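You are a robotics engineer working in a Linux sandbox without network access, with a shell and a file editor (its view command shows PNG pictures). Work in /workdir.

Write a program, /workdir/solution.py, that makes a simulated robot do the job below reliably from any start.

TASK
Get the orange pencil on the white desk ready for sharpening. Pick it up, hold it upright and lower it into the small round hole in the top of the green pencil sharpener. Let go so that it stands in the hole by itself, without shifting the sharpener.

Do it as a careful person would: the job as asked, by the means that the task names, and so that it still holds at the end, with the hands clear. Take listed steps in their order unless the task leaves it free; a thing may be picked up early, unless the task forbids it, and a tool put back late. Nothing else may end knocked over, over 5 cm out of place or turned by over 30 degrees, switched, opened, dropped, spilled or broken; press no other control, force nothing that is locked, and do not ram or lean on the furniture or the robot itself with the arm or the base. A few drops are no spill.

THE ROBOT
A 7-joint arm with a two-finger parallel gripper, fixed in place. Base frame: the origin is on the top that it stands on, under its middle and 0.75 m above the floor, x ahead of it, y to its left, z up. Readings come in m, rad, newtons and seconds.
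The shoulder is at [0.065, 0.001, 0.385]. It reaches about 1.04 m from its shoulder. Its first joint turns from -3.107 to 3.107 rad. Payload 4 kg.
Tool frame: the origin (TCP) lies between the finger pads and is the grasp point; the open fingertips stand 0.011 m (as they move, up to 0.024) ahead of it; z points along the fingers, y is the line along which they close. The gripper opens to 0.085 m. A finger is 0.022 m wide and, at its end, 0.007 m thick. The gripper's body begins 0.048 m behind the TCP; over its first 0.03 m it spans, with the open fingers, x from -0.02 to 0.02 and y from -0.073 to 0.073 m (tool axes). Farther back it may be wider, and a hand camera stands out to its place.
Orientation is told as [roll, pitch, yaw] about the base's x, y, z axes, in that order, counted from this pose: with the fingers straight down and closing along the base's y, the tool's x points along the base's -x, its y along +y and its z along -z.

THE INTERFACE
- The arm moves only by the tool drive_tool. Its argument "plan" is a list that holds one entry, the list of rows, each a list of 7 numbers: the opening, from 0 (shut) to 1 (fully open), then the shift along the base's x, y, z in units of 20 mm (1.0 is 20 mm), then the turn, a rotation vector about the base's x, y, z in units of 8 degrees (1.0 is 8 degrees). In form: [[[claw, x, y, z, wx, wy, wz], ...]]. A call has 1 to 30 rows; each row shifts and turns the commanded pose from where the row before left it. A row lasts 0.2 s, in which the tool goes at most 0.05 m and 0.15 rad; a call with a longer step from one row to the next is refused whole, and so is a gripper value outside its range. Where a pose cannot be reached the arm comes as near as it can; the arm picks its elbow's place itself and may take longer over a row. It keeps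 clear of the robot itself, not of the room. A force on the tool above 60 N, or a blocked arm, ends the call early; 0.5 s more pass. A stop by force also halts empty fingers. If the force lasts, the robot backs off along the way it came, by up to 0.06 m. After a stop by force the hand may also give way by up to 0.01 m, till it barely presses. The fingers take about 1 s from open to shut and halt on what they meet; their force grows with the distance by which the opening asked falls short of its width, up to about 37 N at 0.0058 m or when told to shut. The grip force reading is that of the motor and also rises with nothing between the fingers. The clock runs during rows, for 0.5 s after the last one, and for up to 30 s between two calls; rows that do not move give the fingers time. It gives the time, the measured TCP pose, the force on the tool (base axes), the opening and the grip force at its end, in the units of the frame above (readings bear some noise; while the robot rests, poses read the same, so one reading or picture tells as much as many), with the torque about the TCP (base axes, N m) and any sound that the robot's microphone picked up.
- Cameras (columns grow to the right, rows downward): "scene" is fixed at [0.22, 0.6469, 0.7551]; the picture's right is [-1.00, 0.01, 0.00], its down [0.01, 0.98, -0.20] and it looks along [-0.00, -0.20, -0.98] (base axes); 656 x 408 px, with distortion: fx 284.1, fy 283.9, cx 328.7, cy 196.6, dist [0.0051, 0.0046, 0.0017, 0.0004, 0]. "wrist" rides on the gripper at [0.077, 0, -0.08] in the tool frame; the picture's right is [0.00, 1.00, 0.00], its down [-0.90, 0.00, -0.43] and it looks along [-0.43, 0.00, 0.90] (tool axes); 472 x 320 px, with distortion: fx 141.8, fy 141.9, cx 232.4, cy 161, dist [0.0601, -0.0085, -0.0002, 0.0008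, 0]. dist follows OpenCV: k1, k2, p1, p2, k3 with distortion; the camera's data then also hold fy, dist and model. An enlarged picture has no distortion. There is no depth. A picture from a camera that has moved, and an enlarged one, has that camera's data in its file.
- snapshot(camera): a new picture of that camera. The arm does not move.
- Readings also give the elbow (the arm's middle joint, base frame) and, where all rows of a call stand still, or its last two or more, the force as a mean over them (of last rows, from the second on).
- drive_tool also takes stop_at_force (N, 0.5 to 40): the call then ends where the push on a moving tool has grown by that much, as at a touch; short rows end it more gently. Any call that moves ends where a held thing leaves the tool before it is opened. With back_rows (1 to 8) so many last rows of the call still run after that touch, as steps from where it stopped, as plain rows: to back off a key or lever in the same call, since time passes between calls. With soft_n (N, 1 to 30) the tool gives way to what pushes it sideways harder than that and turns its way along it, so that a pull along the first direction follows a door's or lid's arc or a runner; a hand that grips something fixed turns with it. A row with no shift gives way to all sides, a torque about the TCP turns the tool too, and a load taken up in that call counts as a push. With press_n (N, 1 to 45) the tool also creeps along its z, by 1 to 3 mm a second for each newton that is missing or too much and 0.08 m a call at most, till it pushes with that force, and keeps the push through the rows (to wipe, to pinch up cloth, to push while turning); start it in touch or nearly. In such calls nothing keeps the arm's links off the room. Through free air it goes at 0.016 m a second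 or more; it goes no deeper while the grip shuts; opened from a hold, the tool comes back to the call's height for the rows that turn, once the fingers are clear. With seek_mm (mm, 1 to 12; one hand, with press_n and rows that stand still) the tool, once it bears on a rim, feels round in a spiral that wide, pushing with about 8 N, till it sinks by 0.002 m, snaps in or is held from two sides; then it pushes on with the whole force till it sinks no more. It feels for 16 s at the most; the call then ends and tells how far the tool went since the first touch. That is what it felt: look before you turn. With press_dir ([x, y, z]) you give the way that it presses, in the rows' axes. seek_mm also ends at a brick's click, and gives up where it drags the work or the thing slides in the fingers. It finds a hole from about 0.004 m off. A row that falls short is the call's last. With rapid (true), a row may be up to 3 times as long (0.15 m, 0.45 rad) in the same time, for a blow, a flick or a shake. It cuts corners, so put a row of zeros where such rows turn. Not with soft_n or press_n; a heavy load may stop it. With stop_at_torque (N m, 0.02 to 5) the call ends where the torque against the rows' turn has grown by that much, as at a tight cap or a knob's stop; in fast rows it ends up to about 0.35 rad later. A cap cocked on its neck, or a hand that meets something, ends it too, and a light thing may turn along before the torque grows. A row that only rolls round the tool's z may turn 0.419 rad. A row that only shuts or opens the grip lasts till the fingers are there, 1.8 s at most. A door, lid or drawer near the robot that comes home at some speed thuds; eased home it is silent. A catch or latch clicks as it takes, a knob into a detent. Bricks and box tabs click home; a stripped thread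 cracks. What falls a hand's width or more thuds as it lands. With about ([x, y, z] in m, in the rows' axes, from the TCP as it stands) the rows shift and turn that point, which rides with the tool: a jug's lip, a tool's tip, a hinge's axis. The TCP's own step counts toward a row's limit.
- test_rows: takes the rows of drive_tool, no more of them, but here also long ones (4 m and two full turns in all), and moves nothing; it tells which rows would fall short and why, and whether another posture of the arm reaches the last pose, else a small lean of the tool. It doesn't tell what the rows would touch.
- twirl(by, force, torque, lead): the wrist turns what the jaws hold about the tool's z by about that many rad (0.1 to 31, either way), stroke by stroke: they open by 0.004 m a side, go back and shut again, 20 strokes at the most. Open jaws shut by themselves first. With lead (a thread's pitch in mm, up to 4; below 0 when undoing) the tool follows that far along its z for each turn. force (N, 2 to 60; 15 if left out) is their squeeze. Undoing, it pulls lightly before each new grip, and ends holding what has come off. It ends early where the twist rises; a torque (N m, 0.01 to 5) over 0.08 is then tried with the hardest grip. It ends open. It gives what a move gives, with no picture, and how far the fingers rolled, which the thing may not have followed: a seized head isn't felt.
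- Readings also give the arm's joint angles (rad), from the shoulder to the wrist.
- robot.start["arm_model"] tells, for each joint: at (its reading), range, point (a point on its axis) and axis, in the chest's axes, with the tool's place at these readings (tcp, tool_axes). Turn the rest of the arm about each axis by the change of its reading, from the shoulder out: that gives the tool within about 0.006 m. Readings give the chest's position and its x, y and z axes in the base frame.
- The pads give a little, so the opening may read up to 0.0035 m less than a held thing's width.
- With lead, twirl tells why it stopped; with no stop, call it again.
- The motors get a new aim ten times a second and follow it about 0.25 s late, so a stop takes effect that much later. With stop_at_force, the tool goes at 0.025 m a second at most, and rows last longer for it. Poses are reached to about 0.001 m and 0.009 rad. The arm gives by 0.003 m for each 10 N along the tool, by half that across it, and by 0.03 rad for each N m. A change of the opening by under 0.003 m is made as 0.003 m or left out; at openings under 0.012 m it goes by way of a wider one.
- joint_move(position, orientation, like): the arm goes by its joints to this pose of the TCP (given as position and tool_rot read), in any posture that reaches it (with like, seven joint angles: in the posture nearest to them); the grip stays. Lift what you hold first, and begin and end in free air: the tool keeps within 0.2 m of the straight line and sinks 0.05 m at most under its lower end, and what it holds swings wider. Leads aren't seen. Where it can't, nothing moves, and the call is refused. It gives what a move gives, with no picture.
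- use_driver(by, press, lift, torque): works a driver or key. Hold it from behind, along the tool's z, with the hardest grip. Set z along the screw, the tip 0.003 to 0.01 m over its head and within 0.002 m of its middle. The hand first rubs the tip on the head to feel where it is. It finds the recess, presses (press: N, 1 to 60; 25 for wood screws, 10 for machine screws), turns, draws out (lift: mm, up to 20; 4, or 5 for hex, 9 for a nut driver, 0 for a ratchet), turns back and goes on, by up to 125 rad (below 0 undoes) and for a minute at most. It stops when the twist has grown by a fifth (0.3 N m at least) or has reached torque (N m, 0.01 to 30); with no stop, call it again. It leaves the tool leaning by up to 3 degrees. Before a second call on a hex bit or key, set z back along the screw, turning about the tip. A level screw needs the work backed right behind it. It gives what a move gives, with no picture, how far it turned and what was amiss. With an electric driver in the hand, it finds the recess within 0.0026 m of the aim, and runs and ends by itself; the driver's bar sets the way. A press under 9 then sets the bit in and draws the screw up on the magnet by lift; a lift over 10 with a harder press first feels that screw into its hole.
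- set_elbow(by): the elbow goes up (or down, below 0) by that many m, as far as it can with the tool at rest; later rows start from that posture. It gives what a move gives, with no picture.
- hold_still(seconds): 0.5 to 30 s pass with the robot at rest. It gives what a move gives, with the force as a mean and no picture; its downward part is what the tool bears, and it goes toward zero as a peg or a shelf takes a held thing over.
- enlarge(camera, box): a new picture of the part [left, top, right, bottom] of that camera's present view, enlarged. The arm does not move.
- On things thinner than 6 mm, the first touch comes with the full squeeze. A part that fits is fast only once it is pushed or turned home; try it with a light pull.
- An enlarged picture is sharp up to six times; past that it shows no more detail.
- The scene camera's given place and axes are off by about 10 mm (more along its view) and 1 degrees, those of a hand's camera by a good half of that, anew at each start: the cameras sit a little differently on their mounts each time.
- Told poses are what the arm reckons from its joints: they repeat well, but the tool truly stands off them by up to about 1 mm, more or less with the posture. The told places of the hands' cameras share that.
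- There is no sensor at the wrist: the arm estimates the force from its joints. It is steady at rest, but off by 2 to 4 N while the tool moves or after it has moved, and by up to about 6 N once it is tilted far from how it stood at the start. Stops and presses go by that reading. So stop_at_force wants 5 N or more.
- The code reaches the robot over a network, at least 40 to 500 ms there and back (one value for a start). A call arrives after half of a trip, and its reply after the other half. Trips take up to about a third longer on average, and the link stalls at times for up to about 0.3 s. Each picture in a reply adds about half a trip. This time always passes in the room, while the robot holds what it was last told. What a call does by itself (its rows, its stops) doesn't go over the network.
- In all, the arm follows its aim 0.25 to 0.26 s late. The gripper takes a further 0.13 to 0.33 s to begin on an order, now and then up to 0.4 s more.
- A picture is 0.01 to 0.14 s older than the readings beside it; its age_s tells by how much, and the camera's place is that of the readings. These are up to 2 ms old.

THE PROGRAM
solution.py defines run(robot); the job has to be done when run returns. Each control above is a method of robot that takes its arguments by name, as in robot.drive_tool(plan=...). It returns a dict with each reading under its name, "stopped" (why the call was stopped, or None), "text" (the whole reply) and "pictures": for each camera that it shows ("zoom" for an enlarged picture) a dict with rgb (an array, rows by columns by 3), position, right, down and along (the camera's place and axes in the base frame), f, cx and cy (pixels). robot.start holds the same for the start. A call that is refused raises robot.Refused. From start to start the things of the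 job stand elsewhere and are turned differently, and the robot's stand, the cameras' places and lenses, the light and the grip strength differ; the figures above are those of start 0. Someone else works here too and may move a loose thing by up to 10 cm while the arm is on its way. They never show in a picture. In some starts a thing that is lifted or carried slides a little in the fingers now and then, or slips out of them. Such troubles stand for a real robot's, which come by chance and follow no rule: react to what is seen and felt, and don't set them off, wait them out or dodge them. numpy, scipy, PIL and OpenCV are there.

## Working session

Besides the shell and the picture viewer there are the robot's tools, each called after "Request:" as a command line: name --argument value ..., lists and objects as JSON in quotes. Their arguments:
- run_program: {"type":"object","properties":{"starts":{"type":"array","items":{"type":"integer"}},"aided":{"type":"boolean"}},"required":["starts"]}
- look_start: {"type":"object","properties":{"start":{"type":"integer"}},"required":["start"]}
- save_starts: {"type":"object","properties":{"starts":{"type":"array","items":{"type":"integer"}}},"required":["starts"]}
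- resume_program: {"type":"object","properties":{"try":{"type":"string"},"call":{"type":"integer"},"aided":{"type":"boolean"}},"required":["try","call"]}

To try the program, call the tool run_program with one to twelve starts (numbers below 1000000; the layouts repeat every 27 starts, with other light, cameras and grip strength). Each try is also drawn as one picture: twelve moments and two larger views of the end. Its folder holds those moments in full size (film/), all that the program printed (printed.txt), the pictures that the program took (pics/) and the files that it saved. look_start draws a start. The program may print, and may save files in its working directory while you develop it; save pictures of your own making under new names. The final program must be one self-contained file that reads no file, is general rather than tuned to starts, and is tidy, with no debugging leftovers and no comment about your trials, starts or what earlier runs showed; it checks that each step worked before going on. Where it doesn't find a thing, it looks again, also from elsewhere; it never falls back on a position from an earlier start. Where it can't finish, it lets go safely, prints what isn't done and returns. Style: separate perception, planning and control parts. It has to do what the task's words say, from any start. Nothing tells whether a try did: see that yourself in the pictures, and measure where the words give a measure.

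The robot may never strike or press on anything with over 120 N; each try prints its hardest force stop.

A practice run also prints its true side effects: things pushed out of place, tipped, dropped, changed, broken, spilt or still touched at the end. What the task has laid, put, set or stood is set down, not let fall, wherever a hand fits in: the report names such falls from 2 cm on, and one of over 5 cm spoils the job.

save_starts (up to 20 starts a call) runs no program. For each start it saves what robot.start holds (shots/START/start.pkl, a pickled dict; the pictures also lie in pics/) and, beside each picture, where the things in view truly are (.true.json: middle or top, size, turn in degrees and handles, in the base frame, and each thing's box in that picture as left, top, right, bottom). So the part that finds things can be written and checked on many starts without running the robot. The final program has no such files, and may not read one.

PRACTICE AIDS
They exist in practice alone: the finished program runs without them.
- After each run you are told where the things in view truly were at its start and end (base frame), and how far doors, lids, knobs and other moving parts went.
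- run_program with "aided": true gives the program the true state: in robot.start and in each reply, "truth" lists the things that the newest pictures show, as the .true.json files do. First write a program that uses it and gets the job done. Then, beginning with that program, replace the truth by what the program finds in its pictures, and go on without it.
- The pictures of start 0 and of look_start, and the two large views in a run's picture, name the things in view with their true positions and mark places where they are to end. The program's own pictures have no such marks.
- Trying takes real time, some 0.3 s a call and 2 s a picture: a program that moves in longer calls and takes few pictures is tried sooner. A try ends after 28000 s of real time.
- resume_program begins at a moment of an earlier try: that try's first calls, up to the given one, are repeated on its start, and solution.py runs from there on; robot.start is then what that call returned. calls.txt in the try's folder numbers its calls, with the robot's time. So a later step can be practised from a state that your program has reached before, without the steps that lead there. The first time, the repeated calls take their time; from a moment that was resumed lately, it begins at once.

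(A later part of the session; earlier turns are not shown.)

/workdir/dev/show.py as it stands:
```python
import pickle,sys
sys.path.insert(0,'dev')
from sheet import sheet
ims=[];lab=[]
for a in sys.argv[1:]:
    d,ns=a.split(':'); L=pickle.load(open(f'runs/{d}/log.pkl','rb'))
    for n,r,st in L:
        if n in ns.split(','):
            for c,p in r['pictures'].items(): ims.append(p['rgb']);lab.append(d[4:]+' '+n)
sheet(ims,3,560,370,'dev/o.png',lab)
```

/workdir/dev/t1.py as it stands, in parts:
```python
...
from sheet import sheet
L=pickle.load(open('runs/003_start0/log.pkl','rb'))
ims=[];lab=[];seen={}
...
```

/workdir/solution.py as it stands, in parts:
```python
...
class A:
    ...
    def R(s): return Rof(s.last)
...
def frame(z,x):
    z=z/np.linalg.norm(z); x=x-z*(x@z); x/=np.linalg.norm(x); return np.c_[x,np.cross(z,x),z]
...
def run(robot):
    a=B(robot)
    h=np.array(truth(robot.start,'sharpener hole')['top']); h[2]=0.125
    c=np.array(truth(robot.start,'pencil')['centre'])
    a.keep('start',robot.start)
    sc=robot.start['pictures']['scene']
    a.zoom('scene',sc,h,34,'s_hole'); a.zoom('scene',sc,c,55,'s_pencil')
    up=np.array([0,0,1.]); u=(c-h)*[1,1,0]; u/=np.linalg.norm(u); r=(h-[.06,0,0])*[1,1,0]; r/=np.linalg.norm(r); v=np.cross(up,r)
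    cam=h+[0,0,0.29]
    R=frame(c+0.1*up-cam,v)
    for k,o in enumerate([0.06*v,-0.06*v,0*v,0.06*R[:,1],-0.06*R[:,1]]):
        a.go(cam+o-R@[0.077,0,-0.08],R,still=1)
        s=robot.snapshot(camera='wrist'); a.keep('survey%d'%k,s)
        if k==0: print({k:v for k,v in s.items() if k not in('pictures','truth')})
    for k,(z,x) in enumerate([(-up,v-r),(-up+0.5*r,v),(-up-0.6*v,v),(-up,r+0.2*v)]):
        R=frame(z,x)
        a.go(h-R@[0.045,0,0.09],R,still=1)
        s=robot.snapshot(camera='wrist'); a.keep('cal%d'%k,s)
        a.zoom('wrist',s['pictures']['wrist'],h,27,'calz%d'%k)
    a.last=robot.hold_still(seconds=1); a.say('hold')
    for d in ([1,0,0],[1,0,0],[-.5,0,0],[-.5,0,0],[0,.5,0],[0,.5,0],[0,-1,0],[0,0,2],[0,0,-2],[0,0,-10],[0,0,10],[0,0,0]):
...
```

View /workdir/dev/o.png

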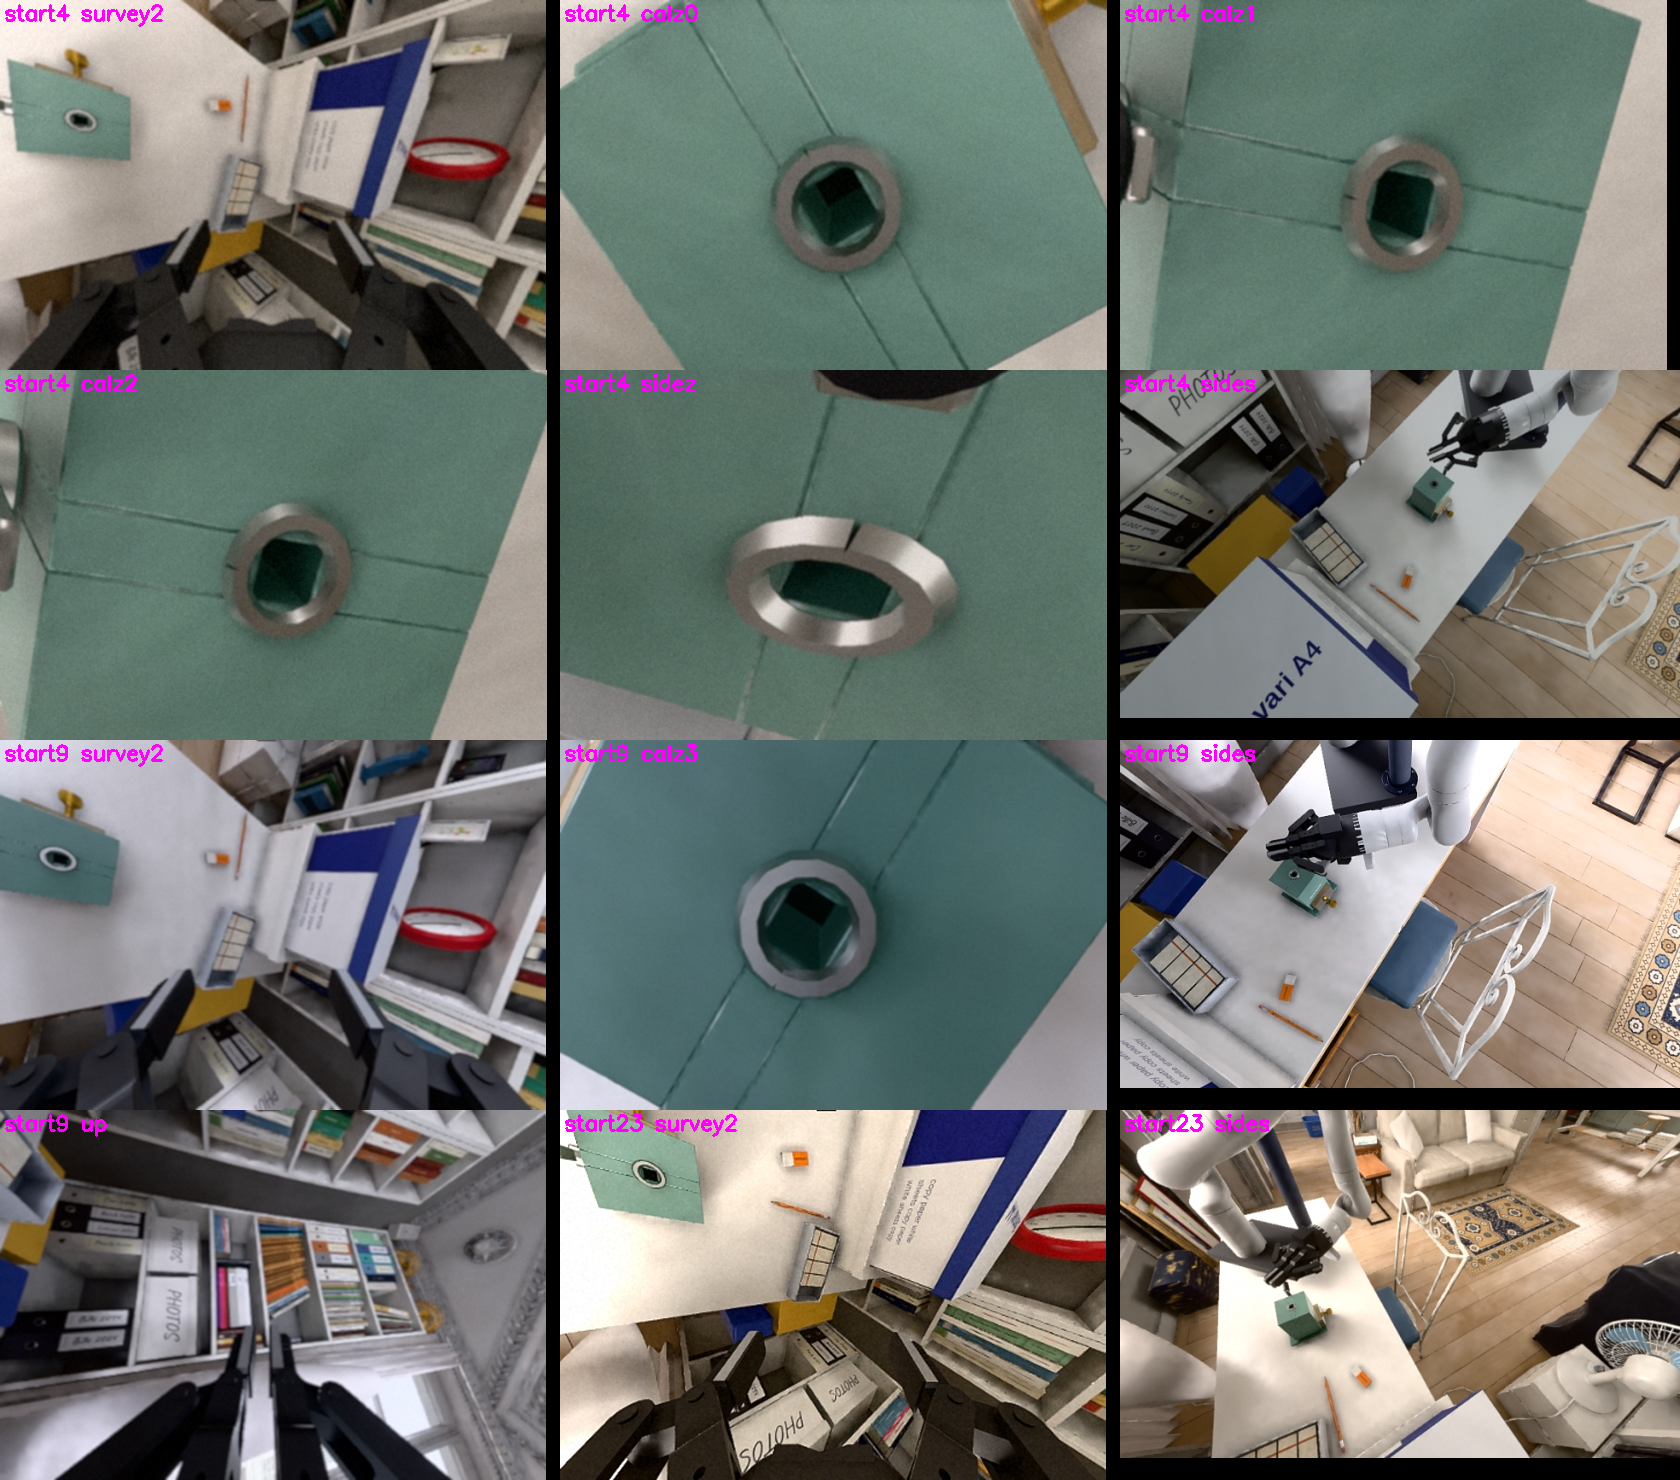

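```bash
cd /workdir
mkdir -p src && cat > src/10_base.py <<'E'
"""Stand the orange pencil, point down, in the hole of the green sharpener.

Perception finds the sharpener's ring, the pencil and the things around them, and corrects the
cameras' mounts. Planning chooses a grasp, a side to insert from and the routes between them.
Control carries the steps out and checks each one before the next.
"""
from typing import NamedTuple

import cv2
import numpy as np
from scipy import ndimage
from scipy.optimize import least_squares
from scipy.spatial.transform import Rotation

# Sizes of the things, in m. The desk top is the plane z = 0.
PENCIL_LENGTH = 0.172
PENCIL_RADIUS = 0.0037
PAINT_FROM, PAINT_TO = 0.020, 0.148      # the painted barrel, measured from the point
SHARPENER_HEIGHT = 0.125
SHARPENER_TOP = 0.085                    # side of its top face
RING_RADII = (0.0115, 0.0105)            # the metal ring round the hole, at its foot and its top
RING_HEIGHT = 0.003
HOLE_DEPTH = 0.040

# The hand, in the tool frame.
MAX_OPENING = 0.085
HAND_CAMERA = np.array([0.077, 0.0, -0.08])

UP = np.array([0.0, 0.0, 1.0])


class Trouble(Exception):
    """A step did not work."""


# ------------------------------------------------------------------------------------------------
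# Geometry
# ------------------------------------------------------------------------------------------------

def unit(v):
    return v / np.linalg.norm(v, axis=-1, keepdims=True)


def level(v):
    """The horizontal part of a vector."""
    return v * np.array([1.0, 1.0, 0.0])


def turn(rotvec):
    return Rotation.from_rotvec(rotvec).as_matrix()


def turn_between(a, b):
    """The rotation vector, in base axes, that takes orientation a to orientation b."""
    return Rotation.from_matrix(b @ a.T).as_rotvec()


def angle(a, b):
    return np.arctan2(np.linalg.norm(np.cross(a, b)), a @ b)


def swing(a, b):
    """The shortest rotation vector that takes direction a to direction b."""
    axis = np.cross(a, b)
    return axis / max(np.linalg.norm(axis), 1e-12) * angle(a, b)


def axes(z, x):
    """The orientation with this z axis whose x axis lies nearest to x."""
    z = unit(z)
    x = unit(x - z * (x @ z))
    return np.column_stack([x, np.cross(z, x), z])


class Pose(NamedTuple):
    p: np.ndarray
    R: np.ndarray

    @classmethod
    def of(cls, reading):
        rpy = Rotation.from_euler("xyz", reading["tool_rot"]).as_matrix()
        return cls(np.array(reading["position"], float), rpy @ np.diag([-1.0, 1.0, -1.0]))

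    def to_base(self, points):
        return points @ self.R.T + self.p

    def to_tool(self, points):
        return (points - self.p) @ self.R

    def shifted(self, by):
        return Pose(self.p + by, self.R)


class Pencil(NamedTuple):
    """A pencil's point, and the direction from there to its rubber end."""
    tip: np.ndarray
    back: np.ndarray

    def at(self, distance):
        return self.tip + np.multiply.outer(distance, self.back)

    @property
    def middle(self):
        return self.at(PENCIL_LENGTH / 2)

    def in_base(self, pose):
        return Pencil(pose.to_base(self.tip), pose.R @ self.back)

    def in_tool(self, pose):
        return Pencil(pose.to_tool(self.tip), self.back @ pose.R)

    def gap_to(self, other):
        ends = np.array([0.0, PENCIL_LENGTH])
        return np.linalg.norm(self.at(ends) - other.at(ends), axis=1).max()


E
cat > src/20_view.py <<'E'
# ------------------------------------------------------------------------------------------------
# Perception: cameras and colours
# ------------------------------------------------------------------------------------------------

class View:
    """A picture and its camera. `mount` corrects the camera's told place (first three numbers)
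    and axes (last three, a rotation vector), both in the camera's own frame."""

    def __init__(self, picture, mount=np.zeros(6)):
        self.picture = picture
        self.rgb = picture["rgb"]
        self.size = np.array(self.rgb.shape[1::-1])
        told = np.column_stack([picture["right"], picture["down"], picture["along"]])
        self.pose = Pose(np.asarray(picture["position"]) + told @ mount[:3], told @ turn(mount[3:]))
        self.focal = np.array([picture["f"], picture.get("fy", picture["f"])])
        self.centre = np.array([picture["cx"], picture["cy"]])
        self.dist = np.asarray(picture.get("dist", np.zeros(5)), float)

    def _distort(self, xy):
        k1, k2, p1, p2, k3 = self.dist
        x, y = xy[..., 0], xy[..., 1]
        r2 = np.minimum(x * x + y * y, 5.0)
        gain = 1 + r2 * (k1 + r2 * (k2 + r2 * k3))
        return np.stack([x * gain + 2 * p1 * x * y + p2 * (r2 + 2 * x * x),
                         y * gain + 2 * p2 * x * y + p1 * (r2 + 2 * y * y)], axis=-1)

    def project(self, points):
        q = self.pose.to_tool(points)
        xy = np.clip(q[..., :2] / np.maximum(q[..., 2:], 1e-6), -20, 20)
        return self._distort(xy) * self.focal + self.centre

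    def rays(self, pixels):
        seen = (np.asarray(pixels, float) - self.centre) / self.focal
        xy = seen
        for _ in range(8 if self.dist.any() else 0):
            xy = xy + seen - self._distort(xy)
        return unit(np.concatenate([xy, np.ones_like(xy[..., :1])], axis=-1) @ self.pose.R.T)

    def on_plane(self, pixels, height):
        rays = self.rays(pixels)
        return self.pose.p + rays * (height - self.pose.p[2]) / np.minimum(rays[..., 2:], -1e-3)

    def shows(self, points, border=0):
        pixels = self.project(points)
        return np.all((pixels >= border) & (pixels <= self.size - 1 - border), axis=-1)

    def pixel_size(self, point):
        """How many metres one pixel spans at that point."""
        return self.pose.to_tool(point)[2] / self.focal[0]

    def colours(self, points):
        """The colours at a two-dimensional array of base-frame points."""
        return cv2.remap(self.rgb.astype(np.float32), self.project(points).astype(np.float32), None,
                         cv2.INTER_LINEAR, borderMode=cv2.BORDER_REPLICATE)


def greenness(rgb):
    rgb = np.asarray(rgb, np.float32)
    return (rgb[..., 1] - rgb[..., 0]) / (rgb[..., 1] + rgb[..., 0] + 12)


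def orangeness(rgb):
    rgb = np.asarray(rgb, np.float32)
    return (rgb[..., 0] - rgb[..., 2]) / (rgb[..., 0] + rgb[..., 2] + 40)


def level_grid(centre, half, step):
    """A horizontal square of points round `centre`; rows follow y and columns x."""
    line = np.arange(-half, half + step / 2, step)
    x, y = np.meshgrid(line, line)
    return centre + np.stack([x, y, np.zeros_like(x)], axis=-1)


def crossing(profile, threshold):
    """The fractional index where a profile first sinks below the threshold, or NaN."""
    below = np.flatnonzero(profile < threshold)
    if len(below) == 0 or below[0] == 0:
        return np.nan
    k = below[0]
    return k - (threshold - profile[k]) / (profile[k - 1] - profile[k])


E
cat > src/30_ring.py <<'E'
# ------------------------------------------------------------------------------------------------
# Perception: the sharpener
# ------------------------------------------------------------------------------------------------

def spot_rings(view):
    """Rough places of grey rings on green tops at the sharpener's height, likeliest first."""
    rgb = cv2.GaussianBlur(view.rgb, (0, 0), 1.0).astype(np.float32)
    green = (greenness(rgb) > 0.05) & (rgb[..., 2] < 1.2 * rgb[..., 1]) & (rgb[..., 1] > 35)
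    count, _, stats, middles = cv2.connectedComponentsWithStats(green.astype(np.uint8))
    found = []
    for k in range(1, count):
        place = view.on_plane(middles[k], SHARPENER_HEIGHT)
        area = stats[k, cv2.CC_STAT_AREA] * view.pixel_size(place) ** 2
        if area > 0.15 * SHARPENER_TOP ** 2 and np.linalg.norm(place) < 1.0:
            found.append(match_ring(view, place, 0.09))
    return [place for score, place in sorted(found, key=lambda item: -item[0]) if score > 0.25]


def match_ring(view, near, reach):
    """The most ring-like place within reach of `near`, after its score (1 is perfect)."""
    step, half = 0.001, 24
    grid = level_grid(level(near) + (SHARPENER_HEIGHT + RING_HEIGHT / 2) * UP, reach + half * step, step)
    green = greenness(view.colours(grid)) * view.shows(grid)
    radius = np.hypot(*np.mgrid[-half:half + 1, -half:half + 1]) * step

    def mean_between(image, inner, outer):
        band = ((radius >= inner) & (radius <= outer)).astype(np.float32)
        return cv2.filter2D(image, -1, band / band.sum())[half:-half, half:-half]

    typical = np.median(green[green > 0.05]) if np.any(green > 0.05) else 1.0
    green = np.clip(green / typical, 0, 1).astype(np.float32)
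    around = mean_between(green, 0.016, 0.024)
    score = around - mean_between(green, 0.008, 0.0105) - 2 * np.maximum(0.85 - around, 0)
    row, col = np.unravel_index(np.argmax(score), score.shape)
    return score[row, col], level(grid[row + half, col + half]) + SHARPENER_HEIGHT * UP


def measure_ring(view, near, reach=0.03):
    """The pixel of the hole's mouth, from the outline of its ring; None if no ring is there."""
    score, mouth = match_ring(view, near, reach)
    if score < 0.25:
        return None
    bearings = np.linspace(0, 2 * np.pi, 72, endpoint=False)
    outward = np.column_stack([np.cos(bearings), np.sin(bearings), np.zeros(72)])
    for span in (0.004, 0.0025):
        top_shift = view.on_plane(view.project(mouth + RING_HEIGHT * UP), SHARPENER_HEIGHT) - mouth
        by_top = outward @ top_shift + RING_RADII[1] > RING_RADII[0]
        outline = mouth + np.where(by_top[:, None], top_shift + RING_RADII[1] * outward,
                                   RING_RADII[0] * outward)
        offsets = np.linspace(span, -span, 51)
        green = greenness(view.colours(outline[:, None] + offsets[:, None] * outward[:, None]))
        green = ndimage.gaussian_filter(green, (0.6, 1.2), mode=("wrap", "nearest"))
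        threshold = 0.6 * np.median(green[:, :8]) + 0.4 * np.median(green.min(axis=1))
        edges = np.interp([crossing(line, threshold) for line in green], np.arange(51), offsets)
        seen = np.isfinite(edges) & view.shows(outline, 3)
        if seen.sum() < 36:
            return None
        design = np.column_stack([outward[seen, :2], np.ones(seen.sum())])
        fit = least_squares(lambda x: design @ x - 1000 * edges[seen], np.zeros(3),
                            loss="cauchy", f_scale=0.3)
        mouth = mouth + level(fit.x) / 1000
    if abs(fit.x[2]) > 2.0 or np.sum(np.abs(fit.fun) < 0.7) < 32:
        return None
    return view.project(mouth)


def calibrate_hand_camera(sightings, mouth):
    """The hand camera's mount and the hole's mouth that best explain (picture, pixel) sightings
    of the mouth from several poses, and the largest miss that remains, in m."""
    def misses(x):
        views = [View(picture, x[:6]) for picture, _ in sightings]
        return np.array([np.cross(view.rays(pixel), x[6:] - view.pose.p)
                         for view, (_, pixel) in zip(views, sightings)])

    def residuals(x):
        return np.r_[misses(x).ravel() / 0.0004, x[:3] / 0.005, x[3:6] / 0.009,
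                     (x[8] - SHARPENER_HEIGHT) / 0.0006]

    x = least_squares(residuals, np.r_[np.zeros(6), mouth], x_scale=0.005).x
    return x[:6], x[6:], np.linalg.norm(misses(x), axis=1).max()


E
cat > build.sh <<'E'
#!/bin/bash
cd /workdir; cat src/*.py > dev/sol.py
if [ "$1" = dev ]; then cat dev/sol.py dev/hooks.py > solution.py; elif [ "$1" = final ]; then cp dev/sol.py solution.py; fi
E
chmod +x build.sh; ./build.sh
cat > dev/t2.py <<'E'
import pickle,sys,json,time
sys.path.insert(0,'dev')
from sol import *
np.set_printoptions(precision=2,suppress=True,linewidth=150)
def tr(i):
    T={}
    for c in ('scene','wrist'):
        for t in json.load(open(f'shots/{i%27}/pics/000_{c}.true.json'))['things']: T[t['name']]=t
    return T
if __name__=='__main__':
  for i in range(27):
    d=pickle.load(open(f'shots/{i}/start.pkl','rb')); h=np.array(tr(i)['sharpener hole']['top']); t=time.time()
    print(i,[[1000*(r-h)[:2] for r in spot_rings(View(d['pictures'][c]))] for c in('scene','wrist')],round(time.time()-t,2))
  for i in (4,9,23):
    L=pickle.load(open(f'runs/004_start{i}/log.pkl','rb')); h=np.array(tr(i)['sharpener hole']['top']); h[2]=.125
    S=[]
    for n,r,st in L:
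        if n.startswith(('calz','sidez','s_hole','survey')):
            p=list(r['pictures'].values())[0]; v=View(p); px=measure_ring(v,h)
            print(i,n,None if px is None else 1000*(v.on_plane(px,.125)-h)[:2],end='; ')
            if px is not None and n!='s_hole': S.append((p,px))
    m,mo,e=calibrate_hand_camera(S,h); print('\n',m*1000,(mo-h)*1000,e*1000)
    print([1000*(View(p,m).on_plane(px,mo[2])-mo)[:2] for p,px in S])
E
python3 dev/t2.py | sed 's/array//g'
```

```text
0 [[], [([-119.9 ,  667.14])]] 0.1
1 [[([  2.54, -19.08])], [([-3.26,  2.91])]] 0.05
2 [[([2.17, 0.96])], [([ 5.17, -5.06])]] 0.04
3 [[([-2.03, -6.12])], []] 0.05
4 [[([18.16,  1.33])], [([ 2.46, -0.94]), ([127.82, 523.43])]] 0.08
5 [[([17.54,  0.33])], [([ 2.9 , -7.12])]] 0.05
6 [[([-0.12, -5.05])], [([-9.65,  4.91])]] 0.1
7 [[([-0.73,  0.16])], [([-1.7 ,  2.11]), ([149.51, 564.89])]] 0.06
8 [[([ 2.19, 16.6 ])], [([-6.74, -1.23])]] 0.03
9 [[([  1.77, -12.32])], [([ 13.81, -11.86])]] 0.05
10 [[([ 7.59, -7.59])], [([-4.78, -3.8 ])]] 0.03
11 [[([-1.02,  1.03])], [([ 0.16, -2.38])]] 0.08
12 [[([-15.21,   5.79])], [([134.19, 547.83])]] 0.06
13 [[([6.31, 9.02])], [([129.25, 533.01]), ([-3.66, -1.25])]] 0.06
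14 [[([ 0.25, -0.14])], [([12.76, -6.4 ]), ([-110.98,  665.17])]] 0.09
15 [[([-13.88,  -6.94])], [([-2.53, -3.02])]] 0.09
16 [[([-6.63, 27.42])], []] 0.04
17 [[([-15.77, -21.08])], [([-7.68, -3.03]), ([ 75. , 557.6])]] 0.05
18 [[([-8.58, -4.75]), ([-1235.53,  -389.66])], [([-1.19,  4.48]), ([ 98.98, 580.96])]] 0.07
19 [[([21.28, -9.09])], [([-5.56,  1.36])]] 0.05
20 [[([ 7.92, 10.63])], []] 0.03
21 [[([ 2.78, -4.23])], [([-0.89, -5.67])]] 0.11
22 [[([-6.8 ,  0.88])], [([-7.59, -5.92])]] 0.09
23 [[([-10.1 , -22.02])], [([1.54, 0.19])]] 0.1
24 [[([4.79, 2.09])], [([-4.32, -3.25]), ([102.16, 541.15])]] 0.08
25 [[([-1.67,  8.89])], [([ 1.68, -9.46])]] 0.05
26 [[([ 6.06, -3.08])], []] 0.05
4 s_hole [17.83  3.05]; 4 survey0 [1.39 1.82]; 4 survey1 [2.35 2.86]; 4 survey2 [1.64 2.6 ]; 4 survey3 [0.91 2.14]; 4 survey4 [2.62 2.33]; 4 calz0 [2.98 1.26]; 4 calz1 [ 3.12 -0.17]; 4 calz2 [ 3.18 -0.15]; 4 calz3 [ 2.51 -0.52]; 4 sidez [2.98 2.97]; 
 [ -0.62  -0.27  -1.3    4.66   2.64 -11.93] [ 1.6   0.32 -0.35] 0.7015705000525138
[([0.16, 0.08]), ([0.13, 0.07]), ([-0.14,  0.37]), ([-0.34, -0.62]), ([0.31, 0.63]), ([ 0.22, -0.05]), ([-0.02, -0.27]), ([ 0.07, -0.28]), ([-0.21,  0.05]), ([-0.58, -0.32])]
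9 s_hole [  1.39 -12.02]; 9 survey0 [ -5.38 -10.68]; 9 survey1 [-7.52 -8.9 ]; 9 survey2 [-6.52 -9.9 ]; 9 survey3 None; 9 survey4 [-5.53 -8.87]; 9 calz0 [ 3.   -3.68]; 9 calz1 [-1.66 -4.01]; 9 calz2 [-0.66 -4.34]; 9 calz3 [-4.93  1.07]; 9 sidez None; 
 [ 3.28 -3.34 10.08  0.66 10.31 -3.81] [0.34 0.84 0.33] 0.23646613195788782
[([ 0.17, -0.09]), ([-0.13,  0.13]), ([-0.09, -0.08]), ([0.  , 0.04]), ([ 0.19, -0.14]), ([-0.05,  0.2 ]), ([-0.04,  0.02]), ([-0.05, -0.09])]
23 s_hole [ -9.36 -21.06]; 23 survey0 [-0.22 -1.77]; 23 survey1 None; 23 survey2 [-0.98 -1.62]; 23 survey3 [-0.66 -2.01]; 23 survey4 [-0.71 -1.68]; 23 calz0 [ 0.87 -2.  ]; 23 calz1 [ 0.36 -2.09]; 23 calz2 [ 0.01 -2.1 ]; 23 calz3 [-0.74 -1.8 ]; 
 [ 1.16 -1.32  0.95 -3.44 -1.94 -2.75] [ 0.17 -1.23  0.13] 0.37745864812945623
[([0.35, 0.04]), ([-0.3 ,  0.23]), ([ 0.05, -0.26]), ([-0.08,  0.2 ]), ([ 0.18, -0.15]), ([0.16, 0.03]), ([-0.35,  0.11]), ([-0.1 , -0.13])]
```

```bash
cd /workdir && python3 - <<'E'
import re
s=open('src/20_view.py').read()
s=s.replace('''    and axes (last three, a rotation vector), both in the camera's own frame."""

    def __init__(self, picture, mount=np.zeros(6)):
        self.picture = picture
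        self.rgb = picture["rgb"]
        self.size = np.array(self.rgb.shape[1::-1])
''','''    and axes (last three, a rotation vector), both in the camera's own frame; `gains` take the
    colour cast out."""

    def __init__(self, picture, mount=np.zeros(6), gains=np.ones(3)):
        self.picture = picture
        self.gains = gains
        self.size = np.array(picture["rgb"].shape[1::-1])
''')
s=s.replace('''    def _distort(self''','''    @cached_property
    def rgb(self):
        return (self.picture["rgb"] * self.gains).astype(np.float32)

    def _distort(self''')
s=s.replace("cv2.remap(self.rgb.astype(np.float32), self","cv2.remap(self.rgb, self")
s=s.replace('''def greenness(rgb):
    rgb = np.asarray(rgb, np.float32)
''','''def white_gains(picture):
    """Channel gains that make the pale parts of a picture neutral."""
    pixels = picture["rgb"].reshape(-1, 3).astype(float)
    pixels = pixels[pixels.max(axis=1) < 250]
    darkest = pixels.min(axis=1)
    white = np.median(pixels[darkest >= np.percentile(darkest, 80)], axis=0)
    return white.mean() / white


def greenness(rgb):
''').replace('''    rgb = np.asarray(rgb, np.float32)
''','')
open('src/20_view.py','w').write(s)
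s=open('src/10_base.py').read()
s=s.replace("from typing import","from functools import cached_property\nfrom itertools import product\nfrom typing import")
open('src/10_base.py','w').write(s)
s=open('src/30_ring.py').read()
s=s.replace("1.0).astype(np.float32)\n    green = (greenness","1.0)\n    green = (greenness")
s=s.replace("        if area > 0.15 * SHARPENER_TOP ** 2 and np.linalg.norm(place) < 1.0:","        steep = view.rays(middles[k])[2] < -0.55\n        if steep and area > 0.15 * SHARPENER_TOP ** 2 and np.linalg.norm(place) < 0.9:")
open('src/30_ring.py','w').write(s)
E
cat > src/40_pencil.py <<'E'
# ------------------------------------------------------------------------------------------------
# Perception: the pencil
# ------------------------------------------------------------------------------------------------

def spot_pencils(view, around, height=PENCIL_RADIUS, most=3):
    """Rough guesses at a lying pencil, likeliest first: thin orange bars between pale sides.
    Which end is the point is left open."""
    step, side, third = 0.002, 6, 18
    grid = level_grid(level(around) + height * UP, 0.6, step)
    size = len(grid)
    middle = ((size - 1) / 2,) * 2
    orange = orangeness(view.colours(grid)) * view.shows(grid).astype(np.float32)
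    best, heading = np.zeros_like(orange), np.zeros_like(orange)
    for degrees in range(0, 180, 3):
        spin = cv2.getRotationMatrix2D(middle, degrees, 1.0)
        bars = cv2.blur(cv2.warpAffine(orange, spin, (size, size)), (third + 1, 3))
        sides = np.maximum(np.roll(bars, side, 0), np.roll(bars, -side, 0))
        ridge = bars - sides - np.maximum(sides - 0.08, 0)
        thirds = np.stack([np.roll(ridge, shift, 1) for shift in (-third, 0, third)])
        score = np.minimum(thirds.mean(axis=0), 2 * thirds.min(axis=0))
        score = cv2.warpAffine(score, spin, (size, size), flags=cv2.WARP_INVERSE_MAP | cv2.INTER_LINEAR)
        heading[score > best] = np.radians(degrees)
        best = np.maximum(best, score)
    guesses = []
    while len(guesses) < most and best.max() > 0.06:
        row, col = np.unravel_index(np.argmax(best), best.shape)
        back = np.array([np.cos(heading[row, col]), np.sin(heading[row, col]), 0.0])
        guesses.append(Pencil(grid[row, col] - back * PENCIL_LENGTH / 2, back))
        best[np.linalg.norm(grid - grid[row, col], axis=-1) < 0.06] = 0
    return guesses


def strip_points(view, pencil, stations, offsets):
    """Points beside the pencil's axis, square to the line of sight: one row for each station."""
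    across = unit(np.cross(pencil.back, pencil.middle - view.pose.p))
    return pencil.at(stations)[:, None] + offsets[:, None] * across


E
./build.sh; cat > dev/t3.py <<'E'
from t2 import *
from PIL import Image
def tp(t):
    a=np.radians(t['yaw']); d=np.array([np.cos(a),np.sin(a),0]); return Pencil(np.array(t['centre'])+d*.086,-d)
if __name__=='__main__':
  for i in range(27):
    d=pickle.load(open(f'shots/{i}/start.pkl','rb')); h=np.array(tr(i)['sharpener hole']['top']); t=time.time(); P=tp(tr(i)['pencil'])
    o=[]
    for c in('scene','wrist'):
        p=d['pictures'][c]; v=View(p,gains=white_gains(p))
        o.append([(int(1000*np.linalg.norm(g.middle-P.middle)),int(np.degrees(np.arcsin(np.cross(g.back,P.back)[2])))) for g in spot_pencils(v,h)])
        o.append([int(1000*np.linalg.norm((r-h)[:2])) for r in spot_rings(v)])
    print(i,o,round(time.time()-t,2))
  ims=[]
  for d,n in (('003_start0','s_pencil'),('003_start0','w_pencil'),('004_start4','s_pencil'),('004_start9','s_pencil'),('004_start23','s_pencil')):
    L=pickle.load(open(f'runs/{d}/log.pkl','rb')); P=tp(tr(int(d[9:]))['pencil'])
    g=white_gains(L[0][1]['pictures']['scene' if n[0]=='s' else 'wrist'])
    v=View([r for m,r,_ in L if m==n][0]['pictures']['zoom'],gains=g)
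    G=spot_pencils(v,P.middle)[0]
    c=v.colours(strip_points(v,G,np.arange(-.03,.2,.0003),np.arange(-.012,.012,.0003))).transpose(1,0,2)
    ims.append(np.hstack([c,np.repeat(orangeness(c)[...,None]*400+30,3,2)]))
  Image.fromarray(np.clip(np.vstack(ims),0,255).astype(np.uint8)).save('dev/o.png')
E
python3 dev/t3.py
```

```text
0 [[(5, 0), (531, 60), (706, 33)], [8], [(365, 86), (465, 62), (470, 17)], []] 0.82
1 [[(15, 1), (61, 1), (197, -86)], [19], [(11, -2), (666, -4), (85, -8)], [4]] 0.7
2 [[(5, 0), (186, 10), (199, 10)], [2], [(2, -1), (58, 0), (262, 86)], [6]] 0.63
3 [[(9, 1), (142, -75), (61, 1)], [7], [(5, -1), (61, 1), (461, 1)], []] 0.62
4 [[(15, 0), (648, -65), (310, -86)], [18], [(2, 0), (548, -2), (290, 23)], [3]] 0.67
5 [[(24, 2), (244, -66), (407, -69)], [17], [(732, 22), (10, 0), (783, 22)], [7]] 0.6
6 [[(5, 0), (587, 87), (654, 67)], [4], [(580, 56), (481, 79), (415, 79)], [11]] 0.62
7 [[(5, 0), (332, 67), (139, 32)], [0], [(1, 1), (402, 57), (322, 25)], [2]] 0.68
8 [[(26, 1), (319, 65), (260, 62)], [16], [(8, 1), (69, -1), (655, 58)], [6]] 0.6
9 [[(6, 0), (328, -14), (264, -14)], [12], [(488, -84), (428, -84), (237, -84)], [18]] 0.62
10 [[(11, 1), (557, -88), (246, -10)], [11], [(5, 0), (62, 0), (90, -45)], [6]] 0.61
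11 [[(1, -1), (540, -25), (647, -40)], [1], [(20, 2), (231, -65), (168, -65)], [2]] 0.66
12 [[(19, 1), (145, -61), (87, -61)], [16], [(26, 1), (490, -26), (681, -73)], []] 0.61
13 [[(14, 0), (392, 65), (145, -14)], [10], [(382, -26), (12, 0), (425, -26)], [4]] 0.61
14 [[(7, 0), (326, 50), (405, 50)], [0], [(526, 23), (437, 50), (16, 0)], [13]] 0.6
15 [[(17, -2), (621, 63), (558, 80)], [15], [(323, 66), (334, 66), (80, 84)], []] 0.63
16 [[(28, 0), (216, 6), (498, 86)], [28], [(14, 0), (633, 3), (239, 6)], []] 0.59
17 [[(37, 0), (123, -51), (696, -38)], [25], [(29, 0), (31, -2), (454, -47)], [8]] 0.59
18 [[(20, 0), (308, -74), (592, -71)], [9], [(13, 0), (345, 19), (837, -34)], [5]] 0.59
19 [[(9, -1), (69, 2), (300, -74)], [22], [(24, 2), (371, -16), (473, -16)], [6]] 0.59
20 [[(6, 0), (130, -73), (187, -73)], [13], [(5, 0), (56, 0), (581, -82)], []] 0.65
21 [[(5, -1), (229, -1), (291, 1)], [5], [(38, -1), (734, 10), (669, 25)], [6]] 0.69
22 [[(7, 0), (263, 63), (322, 63)], [6], [(572, 10), (440, -16), (371, -16)], [9]] 0.63
23 [[(20, 0), (113, -80), (715, 6)], [24], [(468, -27), (467, 0), (461, -23)], [2]] 0.56
24 [[(10, 1), (246, 22), (706, 47)], [5], [(702, 13), (755, 13), (651, 13)], [5]] 0.59
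25 [[(13, 2), (294, 26), (230, 26)], [8], [(7, 0), (787, 16), (391, 72)], [8]] 0.56
26 [[(4, 0), (152, -27), (470, -30)], [6], [(24, 0), (324, -36), (36, 0)], []] 0.57
```

View /workdir/dev/o.png

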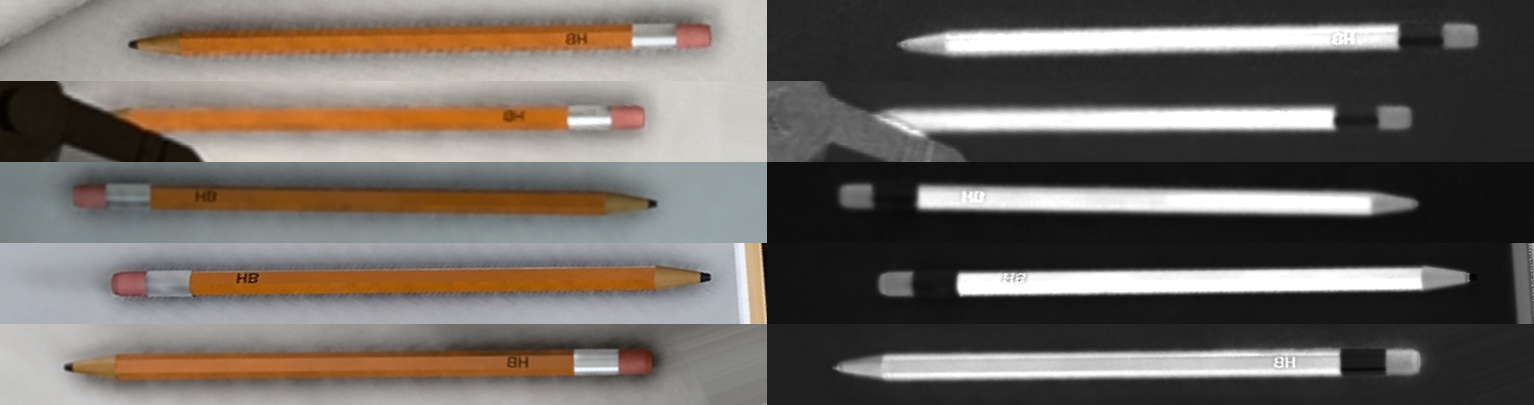

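```bash
cd /workdir && sed -i 's/^PAINT_FROM, PAINT_TO = 0.020, 0.148 .*/PAINT_FROM, PAINT_TO = 0.015, 0.149      # the painted barrel, measured from the point\nRUBBER_FROM = 0.162/' src/10_base.py && cat >> src/40_pencil.py <<'E'
class Trace(NamedTuple):
    """What one picture shows of the pencil: pixels on both edges of its barrel, and the pencil
    as it would be at the guessed distance from the camera."""
    view: View
    edges: np.ndarray
    pencil: Pencil


def trace_barrel(view, guess, reach, last=PAINT_TO):
    """Follow the orange barrel within reach of a guess, up to `last` from the point."""
    step = 0.0002
    half = round(PENCIL_RADIUS / step)
    stations = np.linspace(PAINT_FROM + 0.003, last - 0.003, 40)
    offsets = np.arange(-reach - 3 * PENCIL_RADIUS, reach + 3 * PENCIL_RADIUS, step)
    points = strip_points(view, guess, stations, offsets)
    orange = np.mean([orangeness(view.colours(points + shift * guess.back))
                      for shift in (-0.0005, 0.0, 0.0005)], axis=0) * view.shows(points)
    core = ndimage.uniform_filter1d(orange, 3 * half // 2, axis=1)
    flank = ndimage.uniform_filter1d(orange, half // 2, axis=1)
    ridge = core - np.maximum(np.roll(flank, 3 * half // 2, 1), np.roll(flank, -3 * half // 2, 1))

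    ends = np.array(list(product(range(2 * half, len(offsets) - 2 * half, 3), repeat=2)))
    lines = np.linspace(ends[:, 0], ends[:, 1], len(stations), axis=1).round().astype(int)
    rows = np.arange(len(stations))
    line = lines[np.argmax(np.maximum(ridge[rows, lines], 0).sum(axis=1))]
    contrast = ridge[rows, line]

    found = []
    for row in rows[contrast > max(0.10, 0.6 * np.percentile(contrast, 85))]:
        col = line[row]
        sides = (orange[row, col - 2 * half:col + 1][::-1], orange[row, col:col + 2 * half + 1])
        left, right = (crossing(side, (core[row, col] + side[-half // 2:].mean()) / 2) for side in sides)
        if 1.4 * half < left + right < 2.8 * half:
            found.append((stations[row], offsets[col] - left * step, offsets[col] + right * step))
    found = np.array(found).reshape(-1, 3)
    for tolerance in (0.001, 0.0004, 0.0004):
        if len(found) < 10:
            return None
        slope, offset = np.polyfit(found[:, 0], found[:, 1:].mean(axis=1), 1)
        found = found[np.abs(found[:, 1:].mean(axis=1) - slope * found[:, 0] - offset) < tolerance]
    across = unit(points[0, 1] - points[0, 0])
    edges = view.project(guess.at(found[:, 0])[:, None] + found[:, 1:, None] * across)
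    return Trace(view, edges, Pencil(guess.tip + offset * across, unit(guess.back + slope * across)))


def slide_to_fit(view, pencil, reach, last=PENCIL_LENGTH + 0.008, scales=(1.0,)):
    """Slide a traced pencil along itself until point, paint, ferrule and rubber lie where the
    picture has them. Gives the misfit (0 is perfect), the pencil and its apparent scale."""
    step = 0.0005
    stations = np.arange(-0.012 - reach, 1.2 * last + reach, step)
    offsets = PENCIL_RADIUS * np.r_[-1.7, 1.7, np.linspace(-0.8, 0.8, 7)]
    points = strip_points(view, pencil, stations, offsets)
    orange = orangeness(view.colours(points))
    profile = orange[:, 2:].mean(axis=1) - orange[:, :2].mean(axis=1)
    profile = np.clip(profile / max(np.percentile(profile, 75), 0.1), 0, 1)
    seen = view.shows(points[:, 5])
    model_at = np.arange(-0.008, last, step)
    model = np.interp(model_at, [0.001, PAINT_FROM - 0.001, PAINT_FROM + 0.001, PAINT_TO - 0.001,
                                 PAINT_TO + 0.001, RUBBER_FROM - 0.001, RUBBER_FROM + 0.001,
                                 PENCIL_LENGTH - 0.001, PENCIL_LENGTH + 0.001],
                      [0, 0.65, 1, 1, 0, 0, 0.5, 0.5, 0])
    shifts = np.arange(-reach, reach, step)
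    fits = []
    for scale in scales:
        at = shifts[:, None] + scale * model_at
        error = np.where(np.interp(at, stations, seen) > 0.5, np.interp(at, stations, profile) - model, 0.3)
        misfit = np.sqrt(np.mean(error ** 2, axis=1))
        fits.append((misfit.min(), shifts[np.argmin(misfit)], scale))
    misfit, shift, scale = min(fits)
    return misfit, Pencil(pencil.at(shift), pencil.back), scale


def trace_whole(view, guess, reach=0.02):
    """Trace a pencil that shows from end to end, and tell its point from its rubber."""
    trace = trace_barrel(view, guess, reach)
    if trace is None:
        return None
    flipped = Pencil(trace.pencil.at(PENCIL_LENGTH), -trace.pencil.back)
    fits = sorted((slide_to_fit(view, way, 0.05, scales=np.arange(0.9, 1.17, 0.01))
                   for way in (trace.pencil, flipped)), key=lambda fit: fit[0])
    if fits[0][0] > 0.2 or fits[1][0] ** 2 - fits[0][0] ** 2 < 0.004:
        return None
    _, pencil, scale = fits[0]
    nearer = Pencil(view.pose.p + (pencil.tip - view.pose.p) / scale, pencil.back)
    return trace_barrel(view, nearer, 0.003)


def trace_front(view, guess, reach, last):
    """Trace the pencil from its point to `last`, where the hand hides the rest."""
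    trace = trace_barrel(view, guess, reach, last)
    if trace is None:
        return None
    misfit, pencil, _ = slide_to_fit(view, trace.pencil, 0.035, last=0.035)
    if misfit > 0.2:
        return None
    slid = (pencil.tip - trace.pencil.tip) @ pencil.back
    return trace_barrel(view, pencil, 0.003, max(last - slid, 0.04))


def lay_flat(trace, height=PENCIL_RADIUS):
    """The traced pencil, if it lies level with its axis at this height."""
    pixels = trace.view.project(trace.pencil.at(np.array([0.0, PENCIL_LENGTH / 2])))
    tip, middle = trace.view.on_plane(pixels, height)
    return Pencil(tip, unit(middle - tip))


E
cat > src/50_stereo.py <<'E'
# ------------------------------------------------------------------------------------------------
# Perception: the things around
# ------------------------------------------------------------------------------------------------

def stereo_points(views):
    """Base-frame points on edges and print, by a plane sweep through views that are shifted
    against the first one."""
    reference, window = views[0], (5, 5)
    pixels = np.stack(np.meshgrid(np.arange(reference.size[0]), np.arange(reference.size[1])), axis=-1)
    rays = reference.rays(pixels[:int(0.75 * reference.size[1])])
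    rays = (rays / (rays @ reference.pose.R[:, 2])[..., None]).astype(np.float32)

    def detail(view):
        grey = np.sqrt(view.rgb.mean(axis=2) + 10)
        return cv2.GaussianBlur(grey, (0, 0), 0.7) - cv2.GaussianBlur(grey, (0, 0), 2.5)

    images = [detail(view) for view in views]
    own = images[0][:len(rays)]
    power = cv2.blur(own * own, window)
    floor = 2 * np.percentile(power, 15) + 0.001
    nearness = np.arange(0.0, 7.0, 0.06)
    scores = []
    for near in nearness:
        points = reference.pose.p + rays / max(near, 1e-3)
        agreement = []
        for view, image in zip(views[1:], images[1:]):
            other = cv2.remap(image, view.project(points).astype(np.float32), None, cv2.INTER_LINEAR)
            agreement.append(2 * cv2.blur(own * other, window)
                             / (power + cv2.blur(other * other, window) + floor))
        scores.append(np.mean(agreement, axis=0))
    scores = np.array(scores)
    best = np.clip(scores.argmax(axis=0), 1, len(nearness) - 2)
    before, peak, after = (np.take_along_axis(scores, best[None] + k, axis=0)[0] for k in (-1, 0, 1))
    rival = np.where(np.abs(np.arange(len(nearness))[:, None, None] - best) > 4, scores, -1).max(axis=0)
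    near = 0.06 * (best + np.clip((after - before) / (4 * peak - 2 * (before + after) + 1e-6), -0.5, 0.5))
    sure = (peak > 0.8) & (peak - rival > 0.15) & (near > 1.0)
    slope = np.hypot(*np.gradient(own))
    sure &= slope > 0.8 * ndimage.maximum_filter(slope, 5)
    return reference.pose.p + rays[sure] / near[sure, None]


E
./build.sh; cat > dev/t4.py <<'E'
from t3 import *
import matplotlib; matplotlib.use('Agg'); import matplotlib.pyplot as plt
for d,n in (('003_start0','s_pencil'),('003_start0','w_pencil'),('004_start4','s_pencil'),('004_start9','s_pencil'),('004_start23','s_pencil')):
    L=pickle.load(open(f'runs/{d}/log.pkl','rb')); P=tp(tr(int(d[9:]))['pencil'])
    g=white_gains(L[0][1]['pictures']['scene' if n[0]=='s' else 'wrist'])
    v=View([r for m,r,_ in L if m==n][0]['pictures']['zoom'],gains=g)
    G=spot_pencils(v,P.middle)[0]; t=time.time(); T=trace_whole(v,G); t=time.time()-t
    b=trace_barrel(v,G,.02).pencil
    print(d,n,[np.round(slide_to_fit(v,w,.05,scales=np.arange(.9,1.17,.01))[::2],3) for w in (b,Pencil(b.at(.172),-b.back))],t)
    if T: F=lay_flat(T); print('   ',1000*(F.tip-P.tip),np.degrees(angle(F.back,P.back)),len(T.edges))
fig,ax=plt.subplots(2,3,figsize=(15,9))
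for k,i in enumerate((4,9,23)):
    L=pickle.load(open(f'runs/004_start{i}/log.pkl','rb')); h=np.array(tr(i)['sharpener hole']['top']); h[2]=.125
    g=white_gains(L[0][1]['pictures']['wrist']); S=[]
    for n,r,st in L:
        if n.startswith(('calz','survey')):
            p=list(r['pictures'].values())[0]; px=measure_ring(View(p,gains=g),h)
            if px is not None: S.append((p,px))
    m,mo,e=calibrate_hand_camera(S,h)
    D={n:r for n,r,_ in L}; t=time.time()
    P=stereo_points([View(D['survey%d'%j]['pictures']['wrist'],m,g) for j in (2,0,1,3,4)]); print(len(P),time.time()-t)
    P=P[P[:,2]>-.03]; q=P-level(h); U=(q[:,0]+q[:,1])/2**.5; V=(q[:,1]-q[:,0])/2**.5
    ax[0,k].scatter(U,V,c=P[:,2],s=2,cmap='jet',vmin=0,vmax=.4); ax[0,k].axis([-.1,.6,-.35,.35]); ax[0,k].axvline(.372)
    ax[1,k].scatter(U,P[:,2],s=2); ax[1,k].axis([-.1,.6,-.03,.45]); ax[1,k].axvline(.372)
plt.tight_layout(); plt.savefig('dev/o.png',dpi=90)
E
python3 dev/t4.py
```

```text
Traceback (most recent call last):
  File "/workdir/dev/t4.py", line 2, in <module>
    import matplotlib; matplotlib.use('Agg'); import matplotlib.pyplot as plt
    ^^^^^^^^^^^^^^^^^
ModuleNotFoundError: No module named 'matplotlib'
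```

View /workdir/dev/o.png

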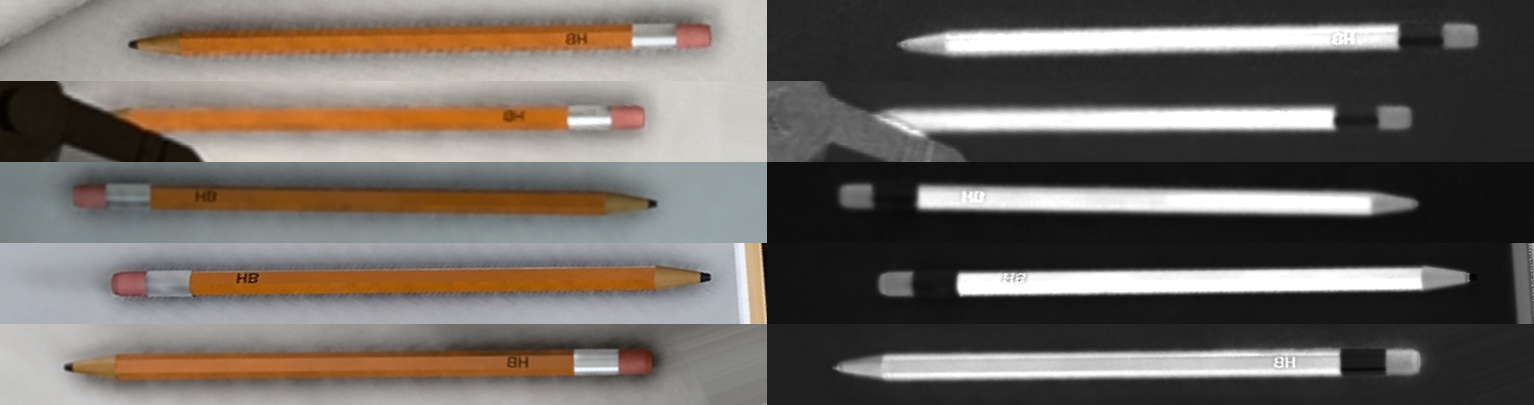

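```bash
cd /workdir && cat > dev/plot.py <<'E'
import numpy as np,cv2
def cloud(P,h):
    q=P-[h[0],h[1],0]; U=(q[:,0]+q[:,1])/2**.5; V=(q[:,1]-q[:,0])/2**.5; Z=P[:,2]
    im=np.full((860,500,3),255,np.uint8); s=700
    col=cv2.applyColorMap(np.clip(np.sqrt(np.maximum(Z,0)/.4)*255,0,255).astype(np.uint8)[:,None],cv2.COLORMAP_JET)[:,0,::-1]
    x=int((.372+.1)*s); cv2.line(im,(x,0),(x,860),(200,200,200)); cv2.line(im,(0,830),(500,830),(200,200,200))
    for u,v,z,c in zip(U,V,Z,col):
        if abs(v)<.35:
            cv2.circle(im,(int((u+.1)*s),int((.35-v)*s)),1,c.tolist(),-1)
            if z<.47: cv2.circle(im,(int((u+.1)*s),int(830-z*s)),1,c.tolist(),-1)
    im[:,0]=0; im[495]=0
    return im
E
sed -i '/matplotlib/d;/^fig,ax/d;/ax\[[01],k\]/d;/^plt/d' dev/t4.py; sed -i '1a from plot import cloud\nims=[]' dev/t4.py; cat >> dev/t4.py <<'E'
    ims.append(cloud(P,h))
Image.fromarray(np.hstack(ims)).save('dev/o.png')
E
python3 dev/t4.py
```

```text
003_start0 s_pencil [array([0.04, 1.02]), array([0.17, 1.01])] 0.05111074447631836
    [-1.44  3.29 -0.3 ] 0.8810292497799056 40
003_start0 w_pencil [array([0.06, 0.96]), array([0.17, 0.94])] 0.051805973052978516
    [-3.5   1.38 -0.3 ] 0.30003689856508803 38
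004_start4 s_pencil [array([0.18, 1.01]), array([0.03, 1.02])] 0.05129814147949219
    [15.37  4.23 -0.3 ] 0.7731429280273371 40
004_start9 s_pencil [array([0.18, 1.03]), array([0.04, 1.04])] 0.051859140396118164
    [-1.67 -3.71 -0.3 ] 0.3222673574225429 40
004_start23 s_pencil [array([0.05, 1.04]), array([0.19, 1.01])] 0.049363136291503906
    [ -9.91 -24.37  -0.3 ] 0.6286934276898168 40
4746 2.6240477561950684
5444 2.5946781635284424
3044 2.5976104736328125
```

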